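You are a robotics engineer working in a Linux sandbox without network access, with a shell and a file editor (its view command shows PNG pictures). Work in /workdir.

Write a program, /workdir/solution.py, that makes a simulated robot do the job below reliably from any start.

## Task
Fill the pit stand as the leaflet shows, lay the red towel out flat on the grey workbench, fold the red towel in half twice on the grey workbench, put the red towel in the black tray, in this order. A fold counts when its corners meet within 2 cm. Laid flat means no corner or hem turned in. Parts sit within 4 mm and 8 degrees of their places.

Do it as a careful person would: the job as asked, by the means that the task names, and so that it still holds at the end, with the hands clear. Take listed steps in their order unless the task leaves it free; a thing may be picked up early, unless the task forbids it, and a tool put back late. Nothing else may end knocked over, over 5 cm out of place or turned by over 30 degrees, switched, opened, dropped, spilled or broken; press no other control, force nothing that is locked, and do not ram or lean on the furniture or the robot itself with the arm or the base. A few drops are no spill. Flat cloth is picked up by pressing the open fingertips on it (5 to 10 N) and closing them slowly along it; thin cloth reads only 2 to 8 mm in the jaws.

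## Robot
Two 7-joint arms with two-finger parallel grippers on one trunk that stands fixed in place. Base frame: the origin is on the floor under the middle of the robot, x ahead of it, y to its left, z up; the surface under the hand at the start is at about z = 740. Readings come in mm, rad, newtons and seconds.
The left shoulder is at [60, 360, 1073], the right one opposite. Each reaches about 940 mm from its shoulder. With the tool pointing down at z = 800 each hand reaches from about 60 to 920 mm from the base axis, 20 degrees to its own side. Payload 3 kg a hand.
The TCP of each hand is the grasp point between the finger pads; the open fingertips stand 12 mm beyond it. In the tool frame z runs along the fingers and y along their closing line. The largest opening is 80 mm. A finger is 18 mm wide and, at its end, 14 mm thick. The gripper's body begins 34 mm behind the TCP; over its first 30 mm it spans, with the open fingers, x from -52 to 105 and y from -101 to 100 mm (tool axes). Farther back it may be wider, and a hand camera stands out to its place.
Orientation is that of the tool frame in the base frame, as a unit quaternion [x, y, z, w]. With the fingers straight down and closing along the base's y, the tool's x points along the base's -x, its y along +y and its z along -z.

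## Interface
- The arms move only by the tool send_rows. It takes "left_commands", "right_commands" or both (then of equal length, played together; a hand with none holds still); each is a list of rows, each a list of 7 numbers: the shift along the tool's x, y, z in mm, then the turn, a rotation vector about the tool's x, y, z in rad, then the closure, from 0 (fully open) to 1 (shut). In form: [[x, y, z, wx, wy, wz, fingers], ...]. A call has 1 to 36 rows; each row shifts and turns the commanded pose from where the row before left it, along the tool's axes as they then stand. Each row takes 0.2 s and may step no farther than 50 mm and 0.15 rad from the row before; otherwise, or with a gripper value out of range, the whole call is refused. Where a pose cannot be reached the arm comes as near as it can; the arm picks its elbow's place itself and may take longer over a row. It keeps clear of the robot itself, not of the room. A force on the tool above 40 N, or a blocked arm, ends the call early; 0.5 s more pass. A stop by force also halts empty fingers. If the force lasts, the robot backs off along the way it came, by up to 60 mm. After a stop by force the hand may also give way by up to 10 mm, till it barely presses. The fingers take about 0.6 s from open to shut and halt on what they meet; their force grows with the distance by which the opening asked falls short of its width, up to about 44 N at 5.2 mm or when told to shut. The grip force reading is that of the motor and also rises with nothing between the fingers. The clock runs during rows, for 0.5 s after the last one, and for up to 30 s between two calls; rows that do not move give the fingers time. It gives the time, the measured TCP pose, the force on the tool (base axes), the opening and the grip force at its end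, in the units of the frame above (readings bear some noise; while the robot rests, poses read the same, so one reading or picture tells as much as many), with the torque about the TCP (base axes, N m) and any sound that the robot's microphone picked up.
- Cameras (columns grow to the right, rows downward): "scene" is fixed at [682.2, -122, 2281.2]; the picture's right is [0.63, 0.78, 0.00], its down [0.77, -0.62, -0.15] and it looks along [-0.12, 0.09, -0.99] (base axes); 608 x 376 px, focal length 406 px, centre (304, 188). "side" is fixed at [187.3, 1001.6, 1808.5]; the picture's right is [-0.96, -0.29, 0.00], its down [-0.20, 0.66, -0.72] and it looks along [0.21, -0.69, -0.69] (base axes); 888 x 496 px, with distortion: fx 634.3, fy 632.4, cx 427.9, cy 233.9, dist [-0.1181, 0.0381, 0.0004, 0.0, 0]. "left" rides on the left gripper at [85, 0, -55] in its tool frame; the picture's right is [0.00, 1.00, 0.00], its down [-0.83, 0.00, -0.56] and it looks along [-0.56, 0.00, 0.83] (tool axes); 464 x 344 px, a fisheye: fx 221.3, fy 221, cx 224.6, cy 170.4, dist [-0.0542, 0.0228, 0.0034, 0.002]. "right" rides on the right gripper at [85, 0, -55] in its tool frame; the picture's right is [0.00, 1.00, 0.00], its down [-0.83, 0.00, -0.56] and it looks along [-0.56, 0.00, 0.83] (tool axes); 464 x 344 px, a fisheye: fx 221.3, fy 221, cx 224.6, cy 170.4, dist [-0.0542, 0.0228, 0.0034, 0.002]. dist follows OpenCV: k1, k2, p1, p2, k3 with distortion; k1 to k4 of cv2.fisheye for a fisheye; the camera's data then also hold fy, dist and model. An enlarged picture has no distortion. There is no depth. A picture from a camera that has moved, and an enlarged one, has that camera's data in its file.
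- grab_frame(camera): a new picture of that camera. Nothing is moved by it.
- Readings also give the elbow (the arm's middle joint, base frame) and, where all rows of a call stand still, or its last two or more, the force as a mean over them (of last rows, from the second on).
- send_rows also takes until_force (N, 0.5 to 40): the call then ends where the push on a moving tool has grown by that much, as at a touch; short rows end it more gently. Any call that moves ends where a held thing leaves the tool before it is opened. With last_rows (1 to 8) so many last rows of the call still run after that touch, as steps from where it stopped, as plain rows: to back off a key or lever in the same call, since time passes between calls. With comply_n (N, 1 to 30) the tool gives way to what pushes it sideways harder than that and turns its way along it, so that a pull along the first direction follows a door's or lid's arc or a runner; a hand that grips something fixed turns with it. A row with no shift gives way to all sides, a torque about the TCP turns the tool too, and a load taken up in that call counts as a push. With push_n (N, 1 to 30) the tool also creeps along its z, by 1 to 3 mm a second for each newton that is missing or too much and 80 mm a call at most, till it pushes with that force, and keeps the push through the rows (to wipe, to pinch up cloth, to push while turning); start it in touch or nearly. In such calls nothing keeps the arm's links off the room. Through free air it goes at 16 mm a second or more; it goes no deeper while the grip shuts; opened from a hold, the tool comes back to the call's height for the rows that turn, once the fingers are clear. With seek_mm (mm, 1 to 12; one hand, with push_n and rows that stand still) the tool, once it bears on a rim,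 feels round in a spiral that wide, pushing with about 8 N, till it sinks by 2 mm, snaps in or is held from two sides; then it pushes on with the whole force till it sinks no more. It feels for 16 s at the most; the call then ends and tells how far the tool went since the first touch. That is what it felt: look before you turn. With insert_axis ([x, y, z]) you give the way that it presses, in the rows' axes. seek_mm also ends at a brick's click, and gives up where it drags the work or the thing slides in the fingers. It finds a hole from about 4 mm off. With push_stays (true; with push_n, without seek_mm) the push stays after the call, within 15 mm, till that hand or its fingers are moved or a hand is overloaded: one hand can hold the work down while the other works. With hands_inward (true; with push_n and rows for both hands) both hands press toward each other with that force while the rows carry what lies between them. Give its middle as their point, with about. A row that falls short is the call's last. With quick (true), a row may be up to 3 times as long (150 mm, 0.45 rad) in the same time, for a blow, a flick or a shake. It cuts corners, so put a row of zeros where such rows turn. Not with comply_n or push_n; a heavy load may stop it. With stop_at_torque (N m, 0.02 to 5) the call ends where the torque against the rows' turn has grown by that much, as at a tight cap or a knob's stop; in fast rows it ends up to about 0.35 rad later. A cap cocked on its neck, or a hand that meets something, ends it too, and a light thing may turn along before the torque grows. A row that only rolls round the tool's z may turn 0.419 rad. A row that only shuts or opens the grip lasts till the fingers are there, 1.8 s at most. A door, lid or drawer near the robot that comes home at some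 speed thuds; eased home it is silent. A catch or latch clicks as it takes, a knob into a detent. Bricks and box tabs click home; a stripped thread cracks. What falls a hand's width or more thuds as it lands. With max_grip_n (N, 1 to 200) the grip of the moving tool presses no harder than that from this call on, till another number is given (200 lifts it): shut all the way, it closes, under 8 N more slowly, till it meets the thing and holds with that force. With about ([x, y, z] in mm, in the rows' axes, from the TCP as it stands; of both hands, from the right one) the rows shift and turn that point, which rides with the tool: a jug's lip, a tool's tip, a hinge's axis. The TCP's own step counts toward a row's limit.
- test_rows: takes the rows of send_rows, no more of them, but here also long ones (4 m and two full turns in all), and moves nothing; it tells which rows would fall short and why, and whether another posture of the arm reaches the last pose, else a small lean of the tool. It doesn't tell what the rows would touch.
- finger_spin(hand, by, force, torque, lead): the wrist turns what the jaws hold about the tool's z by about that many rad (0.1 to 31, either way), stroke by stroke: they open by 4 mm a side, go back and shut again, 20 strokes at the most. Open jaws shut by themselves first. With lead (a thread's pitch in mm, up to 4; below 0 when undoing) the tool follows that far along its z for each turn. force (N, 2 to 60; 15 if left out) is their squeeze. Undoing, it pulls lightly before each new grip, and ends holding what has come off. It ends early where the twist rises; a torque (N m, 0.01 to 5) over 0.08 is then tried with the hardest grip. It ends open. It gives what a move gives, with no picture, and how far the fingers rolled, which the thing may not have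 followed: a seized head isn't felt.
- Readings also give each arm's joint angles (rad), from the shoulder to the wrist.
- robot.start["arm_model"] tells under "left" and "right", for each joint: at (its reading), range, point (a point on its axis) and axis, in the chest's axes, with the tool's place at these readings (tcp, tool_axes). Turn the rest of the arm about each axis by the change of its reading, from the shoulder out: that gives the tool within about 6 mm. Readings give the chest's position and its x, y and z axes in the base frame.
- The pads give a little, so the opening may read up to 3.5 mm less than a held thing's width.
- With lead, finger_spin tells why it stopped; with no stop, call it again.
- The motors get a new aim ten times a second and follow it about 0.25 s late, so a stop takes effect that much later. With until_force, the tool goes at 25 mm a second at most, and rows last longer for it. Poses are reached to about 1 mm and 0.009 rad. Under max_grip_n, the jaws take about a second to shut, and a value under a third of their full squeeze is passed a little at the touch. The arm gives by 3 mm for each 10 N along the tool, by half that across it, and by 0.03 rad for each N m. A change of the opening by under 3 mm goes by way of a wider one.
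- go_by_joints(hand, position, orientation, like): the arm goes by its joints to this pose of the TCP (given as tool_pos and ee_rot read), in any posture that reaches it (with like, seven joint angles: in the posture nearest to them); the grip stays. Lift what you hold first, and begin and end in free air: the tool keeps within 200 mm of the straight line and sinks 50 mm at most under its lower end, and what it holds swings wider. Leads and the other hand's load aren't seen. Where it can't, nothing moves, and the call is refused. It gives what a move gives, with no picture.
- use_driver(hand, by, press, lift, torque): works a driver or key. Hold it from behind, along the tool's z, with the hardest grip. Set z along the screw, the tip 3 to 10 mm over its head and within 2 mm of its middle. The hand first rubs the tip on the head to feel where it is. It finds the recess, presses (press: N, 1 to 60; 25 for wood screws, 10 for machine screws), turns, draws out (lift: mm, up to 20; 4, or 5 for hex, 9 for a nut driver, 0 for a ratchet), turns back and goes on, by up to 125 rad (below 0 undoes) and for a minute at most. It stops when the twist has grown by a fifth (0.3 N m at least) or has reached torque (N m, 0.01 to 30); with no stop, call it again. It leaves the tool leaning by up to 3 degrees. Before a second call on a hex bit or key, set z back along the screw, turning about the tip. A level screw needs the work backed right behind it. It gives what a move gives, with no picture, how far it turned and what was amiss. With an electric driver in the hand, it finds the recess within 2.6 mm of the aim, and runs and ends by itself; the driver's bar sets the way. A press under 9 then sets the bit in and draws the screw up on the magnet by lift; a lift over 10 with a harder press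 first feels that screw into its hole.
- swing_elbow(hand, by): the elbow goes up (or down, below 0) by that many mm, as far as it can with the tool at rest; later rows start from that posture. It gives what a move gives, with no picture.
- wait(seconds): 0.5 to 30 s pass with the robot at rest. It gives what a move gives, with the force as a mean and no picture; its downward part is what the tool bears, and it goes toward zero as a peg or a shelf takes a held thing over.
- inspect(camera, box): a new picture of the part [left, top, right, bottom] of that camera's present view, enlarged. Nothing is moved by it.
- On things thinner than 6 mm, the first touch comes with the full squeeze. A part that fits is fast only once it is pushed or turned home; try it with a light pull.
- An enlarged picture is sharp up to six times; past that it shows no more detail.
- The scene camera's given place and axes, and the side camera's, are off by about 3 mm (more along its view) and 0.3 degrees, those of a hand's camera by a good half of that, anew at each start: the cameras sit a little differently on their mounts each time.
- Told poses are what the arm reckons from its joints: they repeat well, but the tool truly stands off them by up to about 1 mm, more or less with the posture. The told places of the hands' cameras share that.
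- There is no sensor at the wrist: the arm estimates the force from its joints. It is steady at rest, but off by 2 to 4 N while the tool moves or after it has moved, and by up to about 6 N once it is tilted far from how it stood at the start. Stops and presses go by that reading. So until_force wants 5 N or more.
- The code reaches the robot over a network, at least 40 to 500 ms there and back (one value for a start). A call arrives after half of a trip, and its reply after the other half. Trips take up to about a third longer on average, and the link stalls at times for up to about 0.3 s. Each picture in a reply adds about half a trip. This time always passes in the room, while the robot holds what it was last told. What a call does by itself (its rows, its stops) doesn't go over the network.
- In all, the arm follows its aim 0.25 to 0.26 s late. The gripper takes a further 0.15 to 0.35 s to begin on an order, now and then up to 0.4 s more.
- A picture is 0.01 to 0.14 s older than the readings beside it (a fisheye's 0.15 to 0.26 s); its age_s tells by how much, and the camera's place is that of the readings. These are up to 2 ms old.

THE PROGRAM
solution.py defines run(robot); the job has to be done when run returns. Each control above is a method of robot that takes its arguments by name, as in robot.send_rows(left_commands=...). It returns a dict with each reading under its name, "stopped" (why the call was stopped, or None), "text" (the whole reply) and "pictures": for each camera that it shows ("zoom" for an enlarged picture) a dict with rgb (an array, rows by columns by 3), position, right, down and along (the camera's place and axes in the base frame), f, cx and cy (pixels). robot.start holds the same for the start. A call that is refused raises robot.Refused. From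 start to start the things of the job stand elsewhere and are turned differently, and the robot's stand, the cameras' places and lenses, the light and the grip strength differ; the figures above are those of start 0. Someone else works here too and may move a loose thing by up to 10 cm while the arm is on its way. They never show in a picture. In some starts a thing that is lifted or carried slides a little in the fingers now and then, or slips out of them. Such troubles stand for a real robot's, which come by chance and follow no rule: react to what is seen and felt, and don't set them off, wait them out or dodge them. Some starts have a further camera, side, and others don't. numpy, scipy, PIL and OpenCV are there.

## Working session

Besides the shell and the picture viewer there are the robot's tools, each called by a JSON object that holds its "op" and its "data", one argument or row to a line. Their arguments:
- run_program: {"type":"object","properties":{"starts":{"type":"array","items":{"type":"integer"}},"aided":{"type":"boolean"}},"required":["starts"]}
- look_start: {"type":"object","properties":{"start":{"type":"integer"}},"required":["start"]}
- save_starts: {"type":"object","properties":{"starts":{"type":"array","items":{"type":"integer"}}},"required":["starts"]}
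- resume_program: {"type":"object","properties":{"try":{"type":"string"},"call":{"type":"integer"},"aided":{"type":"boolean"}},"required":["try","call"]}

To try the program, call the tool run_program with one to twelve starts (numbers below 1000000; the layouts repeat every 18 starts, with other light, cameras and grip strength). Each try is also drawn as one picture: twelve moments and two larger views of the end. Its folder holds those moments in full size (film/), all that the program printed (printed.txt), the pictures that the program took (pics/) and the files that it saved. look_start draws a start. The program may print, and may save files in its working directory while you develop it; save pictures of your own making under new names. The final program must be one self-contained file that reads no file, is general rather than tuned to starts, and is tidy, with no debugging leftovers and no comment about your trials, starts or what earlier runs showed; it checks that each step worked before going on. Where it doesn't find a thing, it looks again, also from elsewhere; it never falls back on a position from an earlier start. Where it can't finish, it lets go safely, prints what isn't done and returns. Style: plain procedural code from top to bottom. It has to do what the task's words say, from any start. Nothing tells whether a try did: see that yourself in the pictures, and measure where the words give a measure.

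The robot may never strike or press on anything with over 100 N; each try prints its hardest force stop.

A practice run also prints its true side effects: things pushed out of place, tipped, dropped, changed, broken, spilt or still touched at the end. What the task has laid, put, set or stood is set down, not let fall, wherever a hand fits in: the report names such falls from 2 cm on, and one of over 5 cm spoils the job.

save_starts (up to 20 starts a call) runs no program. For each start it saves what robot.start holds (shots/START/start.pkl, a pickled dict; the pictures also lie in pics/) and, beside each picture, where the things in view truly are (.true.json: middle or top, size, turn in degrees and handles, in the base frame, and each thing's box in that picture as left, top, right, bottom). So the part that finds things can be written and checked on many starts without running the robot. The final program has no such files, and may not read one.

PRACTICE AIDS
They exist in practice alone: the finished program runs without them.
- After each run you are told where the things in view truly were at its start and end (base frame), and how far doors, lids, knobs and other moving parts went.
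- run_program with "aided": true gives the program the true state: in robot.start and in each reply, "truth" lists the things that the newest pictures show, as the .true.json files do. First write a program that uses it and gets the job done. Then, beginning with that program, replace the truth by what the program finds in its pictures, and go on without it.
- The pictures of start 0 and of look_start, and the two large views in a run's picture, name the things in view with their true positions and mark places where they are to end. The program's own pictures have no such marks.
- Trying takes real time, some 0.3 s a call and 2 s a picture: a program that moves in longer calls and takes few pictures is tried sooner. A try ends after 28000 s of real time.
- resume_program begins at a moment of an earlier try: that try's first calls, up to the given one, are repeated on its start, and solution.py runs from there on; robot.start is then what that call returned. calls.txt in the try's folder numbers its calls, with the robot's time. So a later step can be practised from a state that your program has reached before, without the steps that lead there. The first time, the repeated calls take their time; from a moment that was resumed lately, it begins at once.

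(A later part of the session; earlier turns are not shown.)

```bash
cd /workdir; cat src/f_cloth.py src/h_run.py src/dev.py src/x2.py src/x4.py src/b_cam.py
```

```text
# ---------------------------------------------------------------- seeing the towel

TOWEL_SIZE = np.array([294.0, 312.0])
LAYER = 5.5
CLOTH_Z = BENCH_Z + 5.0


def square_about(middle, reach, z):
    """The points, a mm apart, of a level square: by rows along x, by columns along y."""
    return at_height(middle, z) + np.moveaxis(np.mgrid[-reach:reach + 1, -reach:reach + 1, :1][..., 0], 0, -1)


def footprint(view, middle, reach, layers):
    """How surely the towel, so many layers thick, covers each point of a square."""
    red = coloured(cv2.GaussianBlur(balanced(view), (0, 0), 0.8), 'towel')
    return np.min([sample(red, project(view, square_about(middle, reach, BENCH_Z + z))) for z in (2, LAYER * layers)], 0)


def towel_rim(view, layers):
    """The outline of the largest red patch, anticlockwise with a point each mm; None unless all of it is seen."""
    middle, reach = place_of(S['poses']['bench']) - (0, 170, 0), 470
    mask = ndimage.binary_opening(footprint(view, middle, reach, layers) > 0.5)
    contours, _ = cv2.findContours(mask.astype(np.uint8), cv2.RETR_EXTERNAL, cv2.CHAIN_APPROX_NONE)
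    if max(map(cv2.contourArea, contours), default=0) < 6000:
        return None
    rim = square_about(middle, reach, CLOTH_Z)[tuple(max(contours, key=cv2.contourArea)[:, 0].T[::-1])]
    pixels = project(view, rim)
    if not in_picture(view, pixels).all() or not sample(ndimage.minimum_filter(view['rgb'].max(2), 9), pixels).all():
        return None
    rim = ndimage.gaussian_filter1d(rim, 1.0, axis=0, mode='wrap')
    run = np.cumsum(length(rim - np.roll(rim, 1, 0)))
    return np.column_stack([np.interp(np.arange(run[-1]), run, c, period=run[-1]) for c in rim.T])


def bend(rim, near, far):
    """By how much the outline turns left at each point, between its stretches so far before and behind it."""
    before, behind = np.roll(rim, near, 0) - np.roll(rim, far, 0), np.roll(rim, -far, 0) - np.roll(rim, -near, 0)
    return np.degrees(np.arctan2(np.cross(before, behind)[:, 2], (before * behind).sum(1)))


def corners_of(view, rim):
    """The outline's corners: place, directions of the two hems, and the doubt that it is a true corner lying flat."""
    turning, image = bend(rim, 0, 12), cv2.GaussianBlur(balanced(view), (0, 0), 1.5)
    corners = []
    for i in np.flatnonzero((turning == ndimage.maximum_filter1d(turning, 31, mode='wrap')) & (turning > 35)):
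        around = np.roll(rim, -i, 0)
        hems = unit([around[28] - around[4], around[-28] - around[-4]])
        patch = sample(image, project(view, rim[i] + np.array(list(itertools.product(range(5, 32, 4), repeat=2))) @ hems))
        doubt = (abs(bend(rim, 3, 14)[i] - 90) / 20 + abs(bend(rim, 14, 36)[i] - 90) / 25
                 + max(70 - bend(rim, 0, 6)[i], 0) / 12 + 20 * (patch[:, 1] / (patch[:, 0] + 0.01)).std())
        doubt = min([doubt] + [before for place, before in S['corners laid'] if length(place - rim[i]) < 45])
        corners.append({'place': rim[i], 'hems': hems, 'doubt': doubt})
    return corners


def towel_in(view, layers):
    """The towel as the view shows it, with its outline, its corners and the rectangle round it; or None."""
    rim = towel_rim(view, layers)
    if rim is None:
        return None
    centre, size, angle = cv2.minAreaRect(rim[:, :2].astype(np.float32))
    quarters = round(angle / 90)
    return {'view': view, 'layers': layers, 'rim': rim, 'corners': corners_of(view, rim), 'size': np.roll(size, quarters),
            'pose': shift(at_height(centre, CLOTH_Z)) @ turn(UP, angle - 90 * quarters)}


def look_down_on(pose, size):
    """The right hand's view from above of a rectangle on the bench."""
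    over = at_height(place_of(pose), BENCH_Z + 230)
    go_to_one_of('right', [{'poses': [pointing_down(over - 50 * way(camera), camera, -25)], 'cost': 0}
                           for camera in range(0, 360, 30)])
    return look('right', rectangle(pose, size + 50))


def clear_views():
    """Views of the towel's and the tray's part of the bench, one after the other, with the arms out of the way."""
    for hand in HANDS:
        rise(hand)
    park('left')
    if S['in tray']:
        yield look_down_on(S['poses']['tray'], TRAY_SIZE)
    park('right', off_the_bench=True)
    middle = place_of(S['poses']['bench'])[:2].astype(int)
    yield from charts(area=(middle - (450, 640), middle + (380, 300)))


def see_towel(layers):
    for view in clear_views():
        towel = towel_in(view, layers)
        if towel:
            return towel
    raise Trouble('the towel is not seen')


def rectangle(pose, size):
    """The corners of a rectangle: near left, near right, far right, far left."""
    return carry(pose, np.array([(-1, 1, 0), (-1, -1, 0), (1, -1, 0), (1, 1, 0)]) * (*size, 0) / 2)


def quadrangle(towel):
    """The outline's points that lie farthest toward each corner of its rectangle."""
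    outward = rectangle(towel['pose'], (1, 1)) - place_of(towel['pose'])
    return towel['rim'][np.argmax(towel['rim'] @ outward.T, 0)]


def shortfall(towel):
    """How far the outline stays, at most, inside its rectangle."""
    return (towel['size'] / 2 - np.abs(carry(inverse(towel['pose']), towel['rim'])[:, :2])).min(1).max()


def lies_flat(towel):
    return towel['size'].sum() > TOWEL_SIZE.sum() + 4 - S['spreads'] / 2 and shortfall(towel) < 12


def lies_folded(towel, size):
    """Tells whether the towel is a neat rectangle of this size."""
    log('size', towel['size'] - size, 'short %.0f' % shortfall(towel))
    return np.abs(towel['size'] - size).max() < 30 + 20 * S['in tray'] and shortfall(towel) < 25 + 15 * S['in tray']


def corner_shift(hand, towel, corner, expected):
    """How far off its place in the towel's view the hand's camera sees a corner of the towel."""
    view = look(hand, carry(shift(corner + expected), ring(min(pose_of(hand)[2, 3] - BENCH_Z + 15, 75), 0)))
    known = footprint(towel['view'], corner, 26, towel['layers'])
    misfit = cv2.matchTemplate(footprint(view, corner + expected, 54, towel['layers']), known, cv2.TM_SQDIFF) / known.size
    offset = np.array([*np.unravel_index(misfit.argmin(), misfit.shape), 28]) - 28
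    log('corner', hand, offset, 'misfit %.3f' % misfit.min())
    if misfit.min() > 0.1 + 0.03 * S['troubles'] or length(offset) > 26:
        raise Trouble('the towel is no longer where it was')
    return expected + offset


# ---------------------------------------------------------------- the job

def what_is_left():
    """The steps that are not done, in their order."""
    parts = [f'seat the {part["name"]}' for part in S['parts'] if not part['seated']]
    steps = ['lay the towel flat', 'fold it once', 'fold it again', 'put it in the tray, with the tray at its place']
    return parts + steps[0 if S.get('folds') is None else S['folds'] + 1:]


def run(robot):
    prepare(robot)
    read_cameras()
    list_parts()
    let_go_safely = free_hands
    try:
        fill_stand()
        persist(require, free_hands, 'tray')
        begin_with_towel()
        let_go_safely = set_towel_down
        persist(tend_towel, set_towel_down)
        print('The stand is filled, and the towel lies folded in the tray.')
    except Trouble as trouble:
        print(f'Stopped, because {trouble}. Not done: {"; ".join(what_is_left())}.')
    with contextlib.suppress(Trouble):
        let_go_safely()
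import pickle, time
np.set_printoptions(precision=1, suppress=True, linewidth=200)
def log(*a):
    with open('log.txt','a') as f: print('%6.1f #%d'%(S['now'].get('time_s',0),S.get('ncall',0)),*a,file=f)
_call=call
def call(control,**a):
    S['ncall']=S.get('ncall',0)+1
    r=_call(control,**a)
    if control!='inspect':
        with open('joints.txt','a') as f: print(S['ncall'],r['time_s'],control[:4],*[x for h in HANDS for x in (np.round(r[h+'_joint angles'],2).tolist(),np.round(r[h+'_tool_pos']).astype(int).tolist(),r[h+'_width'],int(length(r[h+'_ft_force'])))],file=f)
    if r.get('time_s',0)>PAR.get('cap',1e9): raise TimeoutError
    for l in r['text'].split('\n'):
        if not l.startswith(('left_','right_','time_s','chest','left joints','right joints','stops so','hardest press')) and len(l)>6 and 'of its own' not in l: log('  >>',control,l[:260])
    if r.get('truth'): S['lasttruth']=r['truth']
    for t in r.get('truth') or []:
        S.setdefault('truth',{})[t['name']]=t
    return r
def keep(v):
    S['nview']=n=S.get('nview',0)+1; v['n']=n
    pickle.dump(dict(v,truth=S.get('lasttruth'),now={k:x for k,x in S['now'].items() if k not in('pictures','text','arm_model','truth')}),open('v%03d.pkl'%n,'wb')); log('view',n,v['camera'])
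    return v
_look=look; _chart=chart
def look(*a,**k): return keep(_look(*a,**k))
def chart(*a,**k): return keep(_chart(*a,**k))
import traceback
def _wrap(name,after):
    f=globals()[name]
    def g(*a,**k):
        r=f(*a,**k); after(r,*a,**k); return r
    globals()[name]=g
_wrap('find_part',lambda r,v,p,*a,**k: log('find',p['name'],v['camera'],'%.2f'%S['score'],None if r is None else (carry(r,middle_of(SHAPES[p['kind']])),r[:3,2])))
_pick=pick
def pick(*a): log('plan',S['plan']); return _pick(*a)
_wrap('look_at_held',lambda r,h: log('held',h,S['score'],'w %.1f'%width_of(h),place_of(S['held'][h][1]),S['held'][h][1][:3,2]*57.3,err(S['held'][h][0],r,pose_of(h))))
def err(part,pose,tool):
    c=carry(pose,middle_of(SHAPES[part['kind']])); ts=[t for t in S.get('lasttruth') or [] if part['kind'] in t['name']]
    if not ts: return ''
    t=min(ts,key=lambda t:length(t['centre']-c)); tilt=np.degrees(np.arccos(np.clip(pose[2,2],-1,1)))
    return 'err %.1f %.1f %.1f / %.0f'%(*((c-t['centre'])@tool[:3,:3]),min(tilt-t['tilt'],tilt-180+t['tilt'],key=abs))
PAR={}
def tw(tag):
    t=[t for t in S.get('lasttruth') or [] if t['name']=='red towel']
    if t:
        c=np.array(t[0]['own_corners']); d=length(c[:,None,:2]-c[None,:,:2])
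        log('TOWEL',tag,t[0]['lies_open'],'top',t[0]['top_z'],c.astype(int).tolist(),np.sort(d[np.triu_indices(4,1)]).round())
def peek(tag,hand=None):
    hand=hand or max(HANDS,key=lambda h:pose_of(h)[0,3]-pose_of(h)[2,3]); keep(enlarge(hand,(90,50),(360,290))); tw(tag)
def dump():
    pickle.dump({k:v for k,v in S.items() if k not in('robot','now','cameras')},open('S%d.pkl'%S['ncall'],'wb'))
_tend=globals().get('tend_towel')
def tend_towel(): log('STEP'); dump(); return _tend()
def run(robot):
    prepare(robot); read_cameras(); list_parts()
    pickle.dump(robot.start,open('start.pkl','wb'))
    PAR['cap']=800
    try:
        survey(); look_down_on_stand()
        for p in S['parts'][:5]:
            if centre_of(p)[1]<S['poses']['bench'][1,3]+215: persist(seat_part,free_hands,p)
        begin_with_towel(); persist(tend_towel,set_towel_down); log('DONE')
    except Exception as e: log(traceback.format_exc()); print(repr(e))
_run=run
def run(robot):
    pickle.dump(robot.start,open('start.pkl','wb')); PAR['cap']=2000
    try: _run(robot); log('DONE')
    except Exception as e: log(traceback.format_exc()); print(repr(e))
# ---------------------------------------------------------------- cameras

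def camera_pose(picture):
    return frame(picture['position'], picture['down'], picture['along'])


def read_cameras():
    pictures = S['robot'].start['pictures']
    S['cameras'] = {name: dict(p, pose=camera_pose(p)) for name, p in pictures.items()}
    S['fixed'] = [name for name in ('scene', 'side') if name in pictures]
    S['mount'] = {h: inverse(pose_of(h)) @ S['cameras'][h]['pose'] for h in HANDS}
    S['drift'] = {name: np.zeros(3) for name in pictures}


def project(view, points):
    local = (np.asarray(points, float) - view['pose'][:3, 3]) @ view['pose'][:3, :3]
    if view.get('model') == 'fisheye':
        off_axis = length(local[..., :2]) + 1e-9
        angle = np.arctan2(off_axis, local[..., 2])
        scale = angle * np.polyval([*view['dist'][::-1], 1], angle ** 2) / off_axis
    else:
        scale = 1 / np.maximum(local[..., 2], 1.0)
        if view.get('model') == 'radial':
            scale = scale * np.polyval([*view['dist'][1::-1], 1], (length(local[..., :2]) * scale) ** 2)
    return local[..., :2] * scale[..., None] * (view['f'], view.get('fy', view['f'])) + (view['cx'], view['cy']) - 0.5


def rays(view, pixels):
    flat = (np.asarray(pixels, float) + 0.5 - (view['cx'], view['cy'])) / view['f']
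    return unit(flat @ view['pose'][:3, :2].T + view['pose'][:3, 2])


def on_level(view, pixels, z):
    """Where the pixels of an enlarged picture lie on the level plane at height z."""
    ray, eye = rays(view, pixels), place_of(view['pose'])
    return eye + ray * (z - eye[2]) / np.minimum(ray[..., 2:], -1e-3)


def present_view(camera):
    told = pose_of(camera) @ S['mount'][camera] if camera in HANDS else S['cameras'][camera]['pose']
    return dict(S['cameras'][camera], pose=told @ shift(S['drift'][camera]))


def box_about(camera, points):
    """The box of the camera's present view that holds the points."""
    whole = present_view(camera)
    pixels, size = project(whole, points), np.array(whole['rgb'].shape[1::-1])
    low = np.clip(pixels.min(0), 0, size - 24)
    return low, np.clip(pixels.max(0), low + 24, size)


def enlarge(camera, low, high):
    view = call('inspect', camera=camera, box=[int(v) for v in (*low, *high)])['pictures']['zoom']
    return dict(view, camera=camera, pose=camera_pose(view) @ shift(S['drift'][camera]))


def look(camera, points):
    """An enlarged picture that shows the points."""
    return enlarge(camera, *box_about(camera, points))


def chart(camera, low, high, zoom=3.0):
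    """Enlarged pictures, joined into a view straight down, 1 mm a pixel on the bench."""
    eye = place_of(present_view(camera)['pose'])
    view = {'camera': camera, 'pose': frame(eye, [-1, 0, 0], -UP), 'f': eye[2] - BENCH_Z,
            'cx': high[1] - eye[1], 'cy': high[0] - eye[0]}
    view['rgb'] = np.zeros((high[0] - low[0], high[1] - low[1], 3), np.uint8)
    bench = on_level(view, all_pixels(view['rgb']), BENCH_Z)
    first, last = box_about(camera, bench[::20, ::20].reshape(-1, 3))
    tile = np.array(S['cameras'][camera]['rgb'].shape[1::-1]) / zoom
    counts = np.ceil((last - first) / tile / 0.93).astype(int)
    for corner in itertools.product(*map(np.linspace, first, np.maximum(last - tile, 0), counts)):
        part = enlarge(camera, corner, np.minimum(corner + tile, tile * zoom))
        source = project(part, bench)
        shown = in_picture(part, source) & (carry(inverse(part['pose']), bench)[..., 2] > 50)
        view['rgb'][shown] = sample(part['rgb'], source)[shown]
    return view


def all_pixels(image):
    return np.dstack(np.meshgrid(*map(np.arange, image.shape[1::-1])))


def in_picture(view, pixels, border=2):
    return ((pixels >= border) & (pixels <= np.array(view['rgb'].shape[1::-1]) - 1 - border)).all(-1)


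def sample(image, pixels):
    """The image's values at pixels of any shape, between the pixel centres too."""
    grid = np.asarray(pixels, np.float32).reshape(len(pixels), -1, 2)
    values = cv2.remap(image, grid, None, cv2.INTER_LINEAR, borderMode=cv2.BORDER_REPLICATE)
    return values.reshape(np.shape(pixels)[:-1] + image.shape[2:])
```

```bash
cd /workdir; cat src/e_stand.py
```

```text
# ---------------------------------------------------------------- holding parts

# How far from its foot a part is gripped: from its top end, from its side, and a driver that stands on its head.
END_GRIP = {'tube': 47.0, 'battery': 45.0, 'driver': 80.0}
SIDE_GRIP = {'tube': 14.0, 'battery': 13.0, 'driver': 47.0}
SHAFT_GRIP = 12.0
# The turn about its axis after which a part looks the same.
SAME_AFTER = {'tube': 15, 'battery': 180, 'driver': 60}
# How freely a part shifts along and turns about the axes of the tool that holds it.
IN_THE_FINGERS = {'tube': np.array([6, 6, 6, .01, .2, .002]), 'battery': np.array([6, 6, 6, .01, .2, .05]),
                  'driver': np.array([6, 6, 6, .03, .2, .01])}
LIFT = 125.0
LOW_LIFT = LIFT / 3
PLAY = 13.0


def thickness(part, held):
    """How wide the part is between the fingers, given its pose in the tool frame."""
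    shape, height = SHAPES[part['kind']], inverse(held)[2, 3]
    pieces = [corners for _, corners in shape if corners[:, 2].min() < height + 12] or [shape[0][1]]
    return float(np.ptp(carry(held, np.vstack(pieces))[:, 1]))


def fingers_of(hand):
    finger = np.array([(x * wide, y, z) for x in (-1, 1) for z, wide, thick in ((12, 9.5, 14), (-34, 11, 26))
                       for y in (width_of(hand) / 2, width_of(hand) / 2 + thick)])
    return [carry(pose_of(hand), finger * (1, side, 1)) for side in (-1, 1)]


def hold(hand, part, pose):
    """Keeps that the hand holds the part, which is now in this pose."""
    held = inverse(pose_of(hand)) @ pose
    S['held'][hand], part['let go'], part['not at'] = (part, held), False, []
    set_load(hand, carry(held, [(0, 0, 10), 2 * middle_of(SHAPES[part['kind']]) - 10 * UP]))
    forget(part['name'])


def check_hold(hand):
    part, held = S['held'][hand]
    if not thickness(part, held) - 9 < width_of(hand) < thickness(part, held) + 5:
        raise Trouble(f'the {part["name"]} is not in the {hand} hand')


def grip(hand, part, pose):
    """Shuts the fingers on the part, which is in this pose."""
    hold(hand, part, pose)
    if move({hand: [0.0]}, may_stop=True):
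        move({hand: [0.0]})
    check_hold(hand)


def let_go(hand, by=PLAY):
    move({hand: [width_of(hand) + by]}, may_stop=True)
    S['held'].pop(hand, None)
    set_load(hand)


def find_in_hand(hand, view):
    """The pose of the held part, which may have slid or swung in the fingers, as the hand's camera sees it."""
    part, held = S['held'][hand]
    shape, tool = SHAPES[part['kind']], pose_of(hand)
    slips = [tool @ turn([0, 1, 0], swing) @ held @ shift(0, 0, slid) for swing in range(-32, 33, 8) for slid in (-16, -8, 0, 8)]
    starts = [(tool @ held, 0.8), (tool @ held, 2.5)] + [(p, 1.2) for p in best_matches(view, shape, part['colour'], slips, 0.7)]
    fits = [refine(view, shape, start, IN_THE_FINGERS[part['kind']], spread, tool, fingers_of(hand)) for start, spread in starts]
    pose, share = max(fits, key=lambda fit: fit[1] - 0.005 * apart(part['kind'], fit[0], tool @ held))
    S['score'] = [round(f[1], 2) for f in fits]
    if share < 0.45:
        raise Trouble(f'the {part["name"]} is not seen in the {hand} hand')
    hold(hand, part, pose)
    return pose


def look_at_held(hand):
    check_hold(hand)
    part, held = S['held'][hand]
    solid = solid_of(part['kind'], pose_of(hand) @ held)
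    return find_in_hand(hand, look(hand, np.vstack([solid + 15 * axis for axis in np.vstack([np.eye(3), -np.eye(3)])])))


def carry_low(hand, goals):
    """Brings the held part to the first of the postures to which there is a clear, straight or nearly straight way.

    The postures begin with the lowest, so that a part that slips falls no farther than need be.
    """
    arm, pose = S['arms'][hand], pose_of(hand)
    for (steps_up, goal), aside in itertools.product(enumerate(goals), (0, 60, -60)):
        direct = np.linspace(joints_of(hand), goal, 5)
        poses = tool_poses(hand, direct)
        begin = place_of(raised(pose, np.clip(poses[-1, 2, 3] - pose[2, 3], 0, steps_up * LOW_LIFT)))
        across = unit(np.cross(UP, place_of(poses[-1]) - begin))
        poses[:, :3, 3] = np.linspace(begin, place_of(poses[-1]), 5) + np.outer((0, .8, 1, .8, 0), aside * across)
        postures, good = solve_joints(hand, direct, poses, 6)
        if (good.all() and (postures > arm['low'] - 0.04).all() and (postures < arm['high'] + 0.04).all()
                and joint_way_gap(hand, *postures) > 8):
            go_through(hand, postures)
            return
    rise(hand)
    travel(hand, goals[-1])


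def lower_to_touch(hand, pose, force=6.0):
    """Goes slowly to the pose; tells whether the hand met something on the way."""
    return bool(move({hand: [pose]}, pace=4.0, may_stop=True, until_force=force))


# ---------------------------------------------------------------- picking up and putting down

def end_grips(part):
    """The ways to hold a part from its top end, each with the least cost of seating it so."""
    kind = part['kind']
    spins = {'tube': range(0, 360, 15), 'battery': range(0, 360, 90), 'driver': range(0, 360, 60)}[kind]
    grips = [{'grip': pointing_down([0, 0, END_GRIP[kind]], spin, lean), 'spin': spin, 'lean': lean, 'cost': 0}
             for spin in spins for lean in (0, -12, 12, -24, -34)]
    costs = {}
    for hand in HANDS:
        for seating in ways_to_seat(hand, part, grips, 7.0):
            costs.setdefault((hand, seating['spin'] % SAME_AFTER[kind], seating['lean']), seating['cost'])
    return {hand: [dict(g, cost=costs[key] + abs(g['lean']) / 8) for g in grips
                   for key in [(hand, g['spin'] % SAME_AFTER[kind], g['lean'])] if key in costs] for hand in HANDS}


def side_grips(part, pose):
    """The ways to take a lying part from above, with the camera on the side of its top or of its foot."""
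    place = carry(pose, [0, 0, SIDE_GRIP[part['kind']]])
    floor = solid_of(part['kind'], pose)[:, 2].min()
    return [{'grip': inverse(pose) @ pointing_down(at_height(place, max(place[2], floor + 13 + min(abs(lean), 25) / 10)),
                                                   heading(pose[:3, 2]) + end, lean), 'spin': end, 'lean': lean, 'cost': abs(lean) / 5}
            for end in (0, 180) for lean in (22, 12, 0, -12, -25, -40)]


def go_together(a, b):
    """Tells whether two hands can hold one part with these grips."""
    return ball_gap(carry(a, HAND_BALLS[:, :3]), HAND_BALLS[:, 3],
                    carry(b, HAND_BALLS[:, :3]), HAND_BALLS[:, 3]) > HAND_TO_HAND_GAP + 4


def ways_with(hand, part, grips, pose, play=PLAY, ignore=()):
    """The ways to come down on the part in this pose with one of the grips, the best first."""
    ways = []
    widths = [round(thickness(part, inverse(g['grip'])) / 2) * 2 for g in grips]
    for width in set(widths):
        options = [dict(g, poses=[raised(pose @ g['grip'], LIFT), pose @ g['grip']])
                   for g, w in zip(grips, widths) if w == width]
        ways += ways_to_do(hand, options, width + play, (part['name'], *ignore), S['parked'][OTHER[hand]])
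    return sorted(ways, key=lambda w: w['cost'])


def hindrance(hand, tool, point, ignore):
    """A cost for how nearly something stands between the point and the hand's camera."""
    sight = np.linspace(point, place_of(tool @ S['mount'][hand]), 20)[1:]
    return np.clip(20 - min(distance_to(name, sight).min() for name in S['obstacles'] if name not in ignore), 0, 30) / 6


def ways_to_pick(hand, part, pose, grips):
    """Prefers grips that keep off the shirt and let the camera see the part."""
    grips = [dict(g, cost=g['cost'] + hindrance(hand, raised(pose @ g['grip'], LIFT), centre_of(part), [part['name']]))
             for g in grips]
    return (ways_with(hand, part, grips, pose)
            or [dict(w, cost=w['cost'] + 8, snug=True) for w in ways_with(hand, part, grips, pose, 6.0, ['shirt', 'towel'])])


def ways_to_seat(hand, part, grips, play):
    """Prefers grips that let the camera see the hole."""
    rim = raised(seat_of(part), HOLE_DEPTH)
    grips = [dict(g, cost=g['cost'] + hindrance(hand, rim @ g['grip'], place_of(rim), ['stand', part['name']]) ** 2 / 5)
             for g in grips]
    return ways_with(hand, part, grips, seat_of(part), play)


def alike(kind, pose):
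    """The poses in which a resting part looks as it does in this one."""
    middle = shift(carry(pose, middle_of(SHAPES[kind])))
    step = 180 if kind == 'battery' else 3 if abs(pose[2, 2]) > 0.9 else 360
    return [middle @ turn(UP, spin) @ inverse(middle) @ pose for spin in range(0, 360, step)]


def neighbours(part, within):
    loose = [p for p in S['parts'] if p is not part and p['name'] in S['poses'] and not p['seated']]
    return [p for p in loose if length(centre_of(p) - centre_of(part)) < within]


def look_at_part(hand, part):
    """Finds the part and its neighbours anew from close by; tells how far it is from where it was thought to be."""
    before, centre = S['poses'][part['name']], centre_of(part)
    view = look(hand, box_corners(centre, (150, 150, 70)))
    for other in neighbours(part, 70):
        pose = find_part(view, other, centre_of(other), 12)
        if pose is not None:
            note(other['name'], other['kind'], pose)
    pose = find_part(view, part, centre, lenience=0.1)
    if pose is None:
        pose = find_part(chart(hand, (centre[:2] - 220).astype(int), (centre[:2] + 220).astype(int), 1.6), part)
    if pose is None:
        forget(part['name'])
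        part['not at'].append(before)
        raise Trouble(f'the {part["name"]} is no longer where it was')
    pose = min(alike(part['kind'], pose), key=lambda p: angle_between(p, before))
    note(part['name'], part['kind'], pose)
    return apart(part['kind'], pose, before)


def pick(hand, part, way_in):
    """Takes the part up; False, with nothing touched, if it lies otherwise than was planned for."""
    park(OTHER[hand])
    rise(hand)
    travel(hand, way_in['joints'][0])
    if look_at_part(hand, part) > 9:
        return False
    pose = S['poses'][part['name']]
    tool, width = pose @ way_in['grip'], thickness(part, inverse(way_in['grip']))
    S['opening'][hand] = width + (7.0 if way_in.get('snug') else PLAY)
    move({hand: [raised(tool, LIFT - 20), raised_to(tool, solid_of(part['kind'], pose)[:, 2].max() + 24)]}, pace=20.0)
    lower_to_touch(hand, tool, 8.0)
    if pose_of(hand)[2, 3] > tool[2, 3] + (8 if way_in.get('snug') else 4):
        raise Trouble(f'the hand met something on its way down to the {part["name"]}')
    grip(hand, part, pose)
    move({hand: [raised(tool, LOW_LIFT)]}, pace=12.0)
    look_at_held(hand)
    return True


def shared_place():
    """The place on the bench that is most free and well within the reach of both hands."""
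    places = np.array([(x, y, BENCH_Z) for x in range(380, 621, 15) for y in range(-150, 181, 15)])
    far = np.max([length((places - shoulder(hand))[:, :2]) for hand in HANDS], 0)
    return places[np.argmax(np.minimum(free_room(places), 110) - 0.25 * np.abs(far - 580))]


def spare_place(away_from):
    """A free place, within the left hand's reach, where a part is in nobody's way."""
    places = np.array([(x, y, BENCH_Z) for x in range(330, 720, 15) for y in range(-150, 620, 15)])
    apart = np.minimum(length((places - away_from)[:, :2]), length(places - shared_place()))
    reach = length((places - shoulder('left'))[:, :2])
    return places[np.argmax(3 * np.minimum(free_room(places), 70) + np.minimum(apart, 220) - 0.2 * np.abs(reach - 500))]


def put_down(hand, place):
    """Sets the held part down: upright if it is held so, else with its foot toward the right arm."""
    park(OTHER[hand])
    rise(hand)
    part, held = S['held'][hand]
    axis = held[:3, 2]
    endwise = abs(axis[2]) > 0.7
    square = -45 if endwise and part['kind'] == 'driver' else wrap(np.degrees(np.arctan2(-axis[0], -axis[2])), 90)
    options = []
    for camera, lean in itertools.product(range(0, 360, 20), (square, -40, -20, 0)):
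        tool = pointing_down(place, camera, lean)
        solid = solid_of(part['kind'], tool @ held)
        tool = shift(place - at_height((solid.min(0) + solid.max(0)) / 2, solid[:, 2].min())) @ tool
        askew = wrap(heading((tool @ held)[:3, 2]) - heading(place - shoulder('right')))
        options.append({'poses': [raised(tool, LIFT), tool], 'cost': abs(lean - square) + (not endwise) * abs(askew) / 60})
    tool = go_to_one_of(hand, options, width_of(hand) + PLAY)['poses'][-1]
    check_hold(hand)
    move({hand: [raised(tool, 25)]}, pace=25.0)
    lower_to_touch(hand, raised(tool, -4))
    pose = pose_of(hand) @ held
    let_go(hand)
    move({hand: [raised(tool, LIFT)]}, pace=25.0)
    rests = [rest for rest, _ in RESTS[part['kind']] if rest[2, 2] > -0.9]
    rest = max(rests, key=lambda rest: abs(rest[2, :3] @ pose[2, :3]))
    along = 0 if rest[2, 2] > 0.9 else 2
    note(part['name'], part['kind'], shift(at_height(place_of(pose), BENCH_Z))
         @ turn(UP, heading(pose[:3, along]) - heading(rest[:3, along])) @ rest)


def hand_over(giver, grips):
    """Passes the part, held by its side, to the other hand, which takes it by its top end with one of the grips."""
    taker = OTHER[giver]
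    part, held = S['held'][giver]
    place, plans = at_height(shared_place(), BENCH_Z + 165), []
    outward = -np.sign(held[0, 2])
    grips = [g for g in grips if go_together(inverse(held), g['grip'])] or grips
    for bearing, lean in itertools.product((0, -20, 20), (45, 58)):
        tool = pointing_down(place, outward * SIDE[giver] * 90 + bearing, outward * lean)
        takes = [dict(g, poses=[tool @ held @ shift(0, 0, 55) @ g['grip']] + 2 * [tool @ held @ g['grip']])
                 for g in grips]
        gives = [{'poses': [tool, tool, tool @ shift(0, 0, -70)], 'cost': 0}]
        plans.append(best_pair({giver: gives, taker: takes}, 45.0))
    if not any(plans):
        raise Trouble(f'there is no way to pass the {part["name"]} from hand to hand')
    plan = min(filter(None, plans), key=lambda p: p['cost'])
    carry_low(giver, 3 * [plan[giver]['joints'][0]])
    travel(taker, plan[taker]['joints'][0])
    tool, pose = pose_of(giver), look_at_held(giver)
    view = look(taker, carry(pose, box_corners(middle_of(SHAPES[part['kind']]), (70, 70, 120))))
    starts = [pose @ shift(0, 0, slid) for slid in (0, -4, 4, -8, 8)]
    fits = [refine(view, SHAPES[part['kind']], start, IN_THE_FINGERS[part['kind']], 1.2, tool, fingers_of(giver))
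            for start in [pose] + best_matches(view, SHAPES[part['kind']], part['colour'], starts, 0.7)]
    log('taker', [round(f[1], 2) for f in fits], err(part, pose, tool), [err(part, f[0], tool) for f in fits])
    pose, _ = max(fits + [(pose, 0.5)], key=lambda fit: fit[1] - 0.005 * apart(part['kind'], fit[0], pose))
    take = pose @ plan[taker]['grip']
    if length(place_of(take - tool)) < 25 or angle_between(take, pose_of(taker)) > 14:
        raise Trouble(f'the {part["name"]} has slid too far in the fingers')
    S['opening'][taker] = thickness(part, inverse(plan[taker]['grip'])) + PLAY + 3
    move({taker: [pose @ shift(0, 0, 50) @ plan[taker]['grip'], S['opening'][taker]]})
    lower_to_touch(taker, take, 8.0)
    if length(place_of(pose_of(taker) - take)) > 4:
        raise Trouble('the hands met')
    grip(taker, part, pose)
    let_go(giver, PLAY + 5)
    move({giver: [tool @ shift(0, 0, -70)]}, pace=25.0)
    check_hold(taker)


def make_room_for(part):
    """Moves the part to where both hands get at it, or else moves the loose part that stands nearest to it."""
    others = neighbours(part, 130)
    others.sort(key=lambda p: length(centre_of(p) - centre_of(part)) - 5 * centre_of(p)[2])
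    for moved in [part] + others[:2]:
        pose, kind = S['poses'][moved['name']], moved['kind']
        upper_end = shift(0, 0, END_GRIP[kind]) if pose[2, 2] > 0 else raised(ON_HEAD, SHAFT_GRIP)
        grips = side_grips(moved, pose) if abs(pose[2, 2]) < 0.9 else [
            {'grip': upper_end @ pointing_down([0, 0, 0], spin, lean), 'cost': abs(lean) / 8}
            for spin in range(0, 360, 30 if kind == 'tube' else 90) for lean in (0, -15, 15, -30, -42)]
        plans = [(w['cost'], hand, w) for hand in HANDS for w in ways_to_pick(hand, moved, pose, grips)[:1]]
        if plans:
            _, hand, way_in = min(plans, key=lambda plan: plan[0])
            S['plan'] = [(round(c, 1), a, None, moved['name'], w.get('lean'), w.get('snug')) for c, a, w in plans]
            if pick(hand, moved, way_in):
                put_down(hand, shared_place() if moved is part else spare_place(centre_of(part)))
            return
    raise Trouble(f'no hand can get at the {part["name"]}')


def take_by_its_top(part):
    """Gets the part into a hand so that it can be seated; tells which hand, or None after a step toward that."""
    pose, grips = S['poses'][part['name']], end_grips(part)
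    plans = []
    for hand, dislike in (('left', 0), ('right', 3)):
        if pose[2, 2] > 0.9:
            plans += [(w['cost'] + dislike, hand, w, hand, pose) for w in ways_to_pick(hand, part, pose, grips[hand])[:1]]
            continue
        for lying in alike(part['kind'], pose):
            gives = [(give, [g['cost'] for g in grips[hand] if go_together(give['grip'], g['grip'])])
                     for give in side_grips(part, lying)]
            gives = [dict(give, cost=give['cost'] + min(takes) + dislike) for give, takes in gives if takes]
            plans += [(w['cost'], OTHER[hand], w, hand, lying) for w in ways_to_pick(OTHER[hand], part, lying, gives)[:1]]
    if not plans or pose[2, 2] < -0.9:
        make_room_for(part)
        return None
    _, picker, way_in, seater, pose = min(plans, key=lambda plan: plan[0])
    S['plan'] = [(round(c, 1), a, b, w.get('spin'), w.get('lean'), w.get('snug')) for c, a, w, b, _ in plans]
    note(part['name'], part['kind'], pose)
    if not pick(picker, part, way_in):
        return None
    if seater != picker:
        hand_over(picker, grips[seater])
    return seater


# ---------------------------------------------------------------- seating parts

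def held_screens(hand):
    if hand not in S['held']:
        return fingers_of(hand)
    part, held = S['held'][hand]
    return fingers_of(hand) + [carry(pose_of(hand) @ held, corners) for _, corners in SHAPES[part['kind']]]


def fit_stand(hand, view, pose, reach=0):
    """The pose of the stand near this one, and the share of its edges that the view shows there."""
    def fit(shape, start, slack, spread):
        seated = [solid_of(p['kind'], seat_of(p, start)) for p in S['parts'] if p['seated']]
        return refine(view, shape, start, slack, spread, screens=held_screens(hand) + seated)

    def best(fits):
        return max(fits, key=lambda entry: entry[1] - 0.005 * apart('stand', entry[0], pose))

    rough = pose
    if reach:
        maps = features(view, 'blue', place_of(pose), 1.4)
        _, slid = max((slide_to_match(maps, stand_shape(), pose @ turn(UP, spin), reach) for spin in (-3, -1.5, 0, 1.5, 3)),
                      key=lambda entry: entry[0])
        rough, _ = best(fit(stand_shape(), start, ON_THE_LEVEL, 2.5) for start in (pose, slid))
    mostly_holes = stand_shape() + 2 * stand_shape()[1:]
    return best(fit(mostly_holes, rough @ shift(x, y, 0), np.array([3, 3, .5, 0, 0, .02]), 1.0)
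                for x, y in itertools.product((0, -2.2, 2.2), repeat=2))


def look_at_stand(hand):
    """Finds the stand anew from the hand; tells how far it is from where it was thought to be."""
    before = S['poses']['stand']
    view = look(hand, box_corners(place_of(before), (240, 240, 20)))
    pose, share = fit_stand(hand, view, before, 20)
    if share < 0.72:
        found = find_large(chart(hand, (before[:2, 3] - 250).astype(int), (before[:2, 3] + 250).astype(int), 1.2), 'stand')
        if found is not None:
            found = min(found, found @ turn(UP, 180), key=lambda p: angle_between(p, before))
            view = look(hand, box_corners(place_of(found), (240, 240, 20)))
            pose, share = max((pose, share), fit_stand(hand, view, found, 20), key=lambda fit: fit[1])
    if share < 0.5:
        raise Trouble('the stand is not seen')
    note('stand', 'stand', raised_to(pose, BENCH_Z))
    return apart('stand', pose, before)


def line_up(hand, gap):
    """Brings the foot of the held part over its hole, by pictures that show both; gives the tool's seated pose."""
    part, stand = S['held'][hand][0], S['poses']['stand']
    for attempt in range(6):
        check_hold(hand)
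        tool, rim = pose_of(hand), raised(seat_of(part), HOLE_DEPTH)
        view = look(hand, np.vstack([solid_of(part['kind'], tool @ S['held'][hand][1]), carry(rim, ring(52, 0))]))
        pose = find_in_hand(hand, view)
        stand, share = fit_stand(hand, view, stand)
        if share < 0.35:
            raise Trouble('the stand is not seen under the part')
        seat = seat_of(part, stand)
        spin = heading(pose[:3, 0]) - heading(seat[:3, 0])
        seat = seat @ turn(UP, spin - (0 if part['kind'] == 'tube' else wrap(spin, SAME_AFTER[part['kind']])))
        over = raised(seat, HOLE_DEPTH + gap)
        off = place_of(over - pose)
        log('line_up', off.round(2).tolist(), 'ang %.1f' % angle_between(over, pose), 'share %.2f' % share, S['score'], 'stand', place_of(stand), 'held', place_of(S['held'][hand][1]), S['held'][hand][1][:3,2]*57.3, err(part, pose, tool))
        if length(off[:2]) < 0.8 + 0.2 * attempt and abs(off[2]) < 6 and angle_between(over, pose) < 1 + 0.3 * attempt:
            return shift(off * (1, 1, 0)) @ raised(tool, seat[2, 3] - pose[2, 3])
        tool = over @ inverse(pose) @ tool
        move({hand: [raised(tool, 8), tool]}, pace=10.0)
    raise Trouble(f'the {part["name"]} does not stay over its hole')


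def note_seated(part):
    part['seated'] = part['let go'] = True
    note(part['name'], part['kind'], seat_of(part))


def check_seated(hand, part):
    """Looks whether the part stands upright and home in its hole; if that is not seen, it has to be sought anew."""
    seat = seat_of(part)
    view = look(hand, np.vstack([solid_of(part['kind'], raised(seat, 10)), carry(seat, ring(60, HOLE_DEPTH))]))
    shown = [(paint, np.maximum(corners, (-99, -99, HOLE_DEPTH))) for paint, corners in SHAPES[part['kind']]]
    score, _ = slide_to_match(features(view, part['colour'], place_of(seat), 1.1), shown, seat, 7)
    log('sits %.2f' % score, part['name'])
    if score < (0.25 if part['colour'] == 'silver' else 0.4):
        part['seated'], part['not at'] = False, [seat]
        forget(part['name'])


def insert(hand):
    """Sets the held part down in its hole and lets go of it."""
    park(OTHER[hand])
    part = S['held'][hand][0]
    for _ in range(4):
        held = S['held'][hand][1]
        grips = [{'grip': turn(UP, spin) @ inverse(held), 'cost': 0} for spin in range(0, 360, SAME_AFTER[part['kind']])]
        ways = ways_to_seat(hand, part, grips, 3.0)
        if not ways:
            raise Trouble(f'the {part["name"]} cannot be seated as it is held')
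        carry_low(hand, ways[0]['joints'][2::-1])
        look_at_held(hand)
        if look_at_stand(hand) < 12 and angle_between(held, S['held'][hand][1]) < 6:
            break
    else:
        raise Trouble('the stand does not keep still')
    seated = seat_of(part) @ ways[0]['grip'] @ held @ inverse(S['held'][hand][1])
    move({hand: [raised_to(seated, pose_of(hand)[2, 3]), raised(seated, HOLE_DEPTH + 8)]}, pace=20.0)
    for attempt in range(4):
        seated = line_up(hand, 4.0)
        move({hand: [raised(seated, HOLE_DEPTH + 2), raised(seated, -4)]}, pace=3.0, may_stop=True, until_force=6.0)
        log('inserted', pose_of(hand)[2, 3] - seated[2, 3], force_on(hand), width_of(hand))
        if pose_of(hand)[2, 3] > seated[2, 3] + 4:
            move({hand: 4 * [0.0]}, may_stop=True, push_n=8.0, seek_mm=3.0 + attempt / 2,
                 insert_axis=(-pose_of(hand)[2, :3]).tolist())
        if pose_of(hand)[2, 3] < seated[2, 3] + 4:
            break
        move({hand: [raised_to(pose_of(hand), seated[2, 3] + HOLE_DEPTH + 6)]}, pace=8.0)
    else:
        raise Trouble(f'the {part["name"]} does not go into its hole')
    let_go(hand, 8.0)
    note_seated(part)
    move({hand: [raised(pose_of(hand), 30), raised(pose_of(hand), LIFT)]}, pace=20.0, may_stop=True)
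    check_seated(hand, part)


def free_hands():
    """Draws both hands back and sets down what they still hold."""
    for hand in HANDS:
        if hand in S['held'] and width_of(hand) < 6:
            let_go(hand, 30.0)
    if length(place_of(pose_of('left') - pose_of('right'))) < 120:
        empty = 'left' if 'right' in S['held'] else 'right'
        let_go(empty)
        move({empty: [pose_of(empty) @ shift(0, 0, -70)]}, may_stop=True)
    for hand in HANDS:
        rise(hand)
    for hand in list(S['held']):
        put_down(hand, shared_place())


def persist(step, recover, *arguments):
    """Repeats a step till it tells that it is done; after a trouble it first recovers."""
    S['troubles'], last = 0, None
    for _ in range(40):
        try:
            if last:
                recover()
            last = None
            if step(*arguments):
                return
        except Trouble as trouble:
            log('TROUBLE', trouble)
            S['troubles'], last = S['troubles'] + 1, trouble
            if S['troubles'] > 7:
                break
    raise last or Trouble('it did not work in many tries')


def seat_part(part):
    """One step toward getting the part into its hole; tells whether it is there."""
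    log('PART', part['name'])
    if part['name'] not in S['poses']:
        survey()
        if part['name'] not in S['poses'] and part['let go']:
            note_seated(part)
            return True
    if part['name'] not in S['poses']:
        part['not at'] = []
        raise Trouble(f'the {part["name"]} is not seen')
    hand = take_by_its_top(part)
    if hand:
        insert(hand)
    return part['seated']


def look_down_on_stand():
    """Finds the stand from close by, and by that how far off the camera is that first saw it."""
    require('bench', 'leaflet', 'stand')
    park('right')
    over = at_height(place_of(S['poses']['stand']), HOVER_Z - 20)
    go_to_one_of('left', [{'poses': [pointing_down(over, camera, lean)], 'cost': abs(lean + 15) / 10}
                          for camera in range(0, 360, 45) for lean in (0, -15, -30)])
    before = place_of(S['poses']['stand'])
    calibrate('left')
    look_at_stand('left')
    correct_drift(S['seen by'].pop('stand', 'left'), place_of(S['poses']['stand']) - before)
    return True


def fill_stand():
    """Seats the parts in the leaflet's order, looks them over, and then sees to those that do not sit."""
    persist(look_down_on_stand, free_hands)
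    for part in S['parts']:
        with contextlib.suppress(Trouble):
            free_hands()
            persist(seat_part, free_hands, part)
    free_hands()
    persist(look_down_on_stand, free_hands)
    for part in S['parts']:
        if part['seated']:
            check_seated('left', part)
    for part in S['parts']:
        if not part['seated']:
            persist(seat_part, free_hands, part)
```

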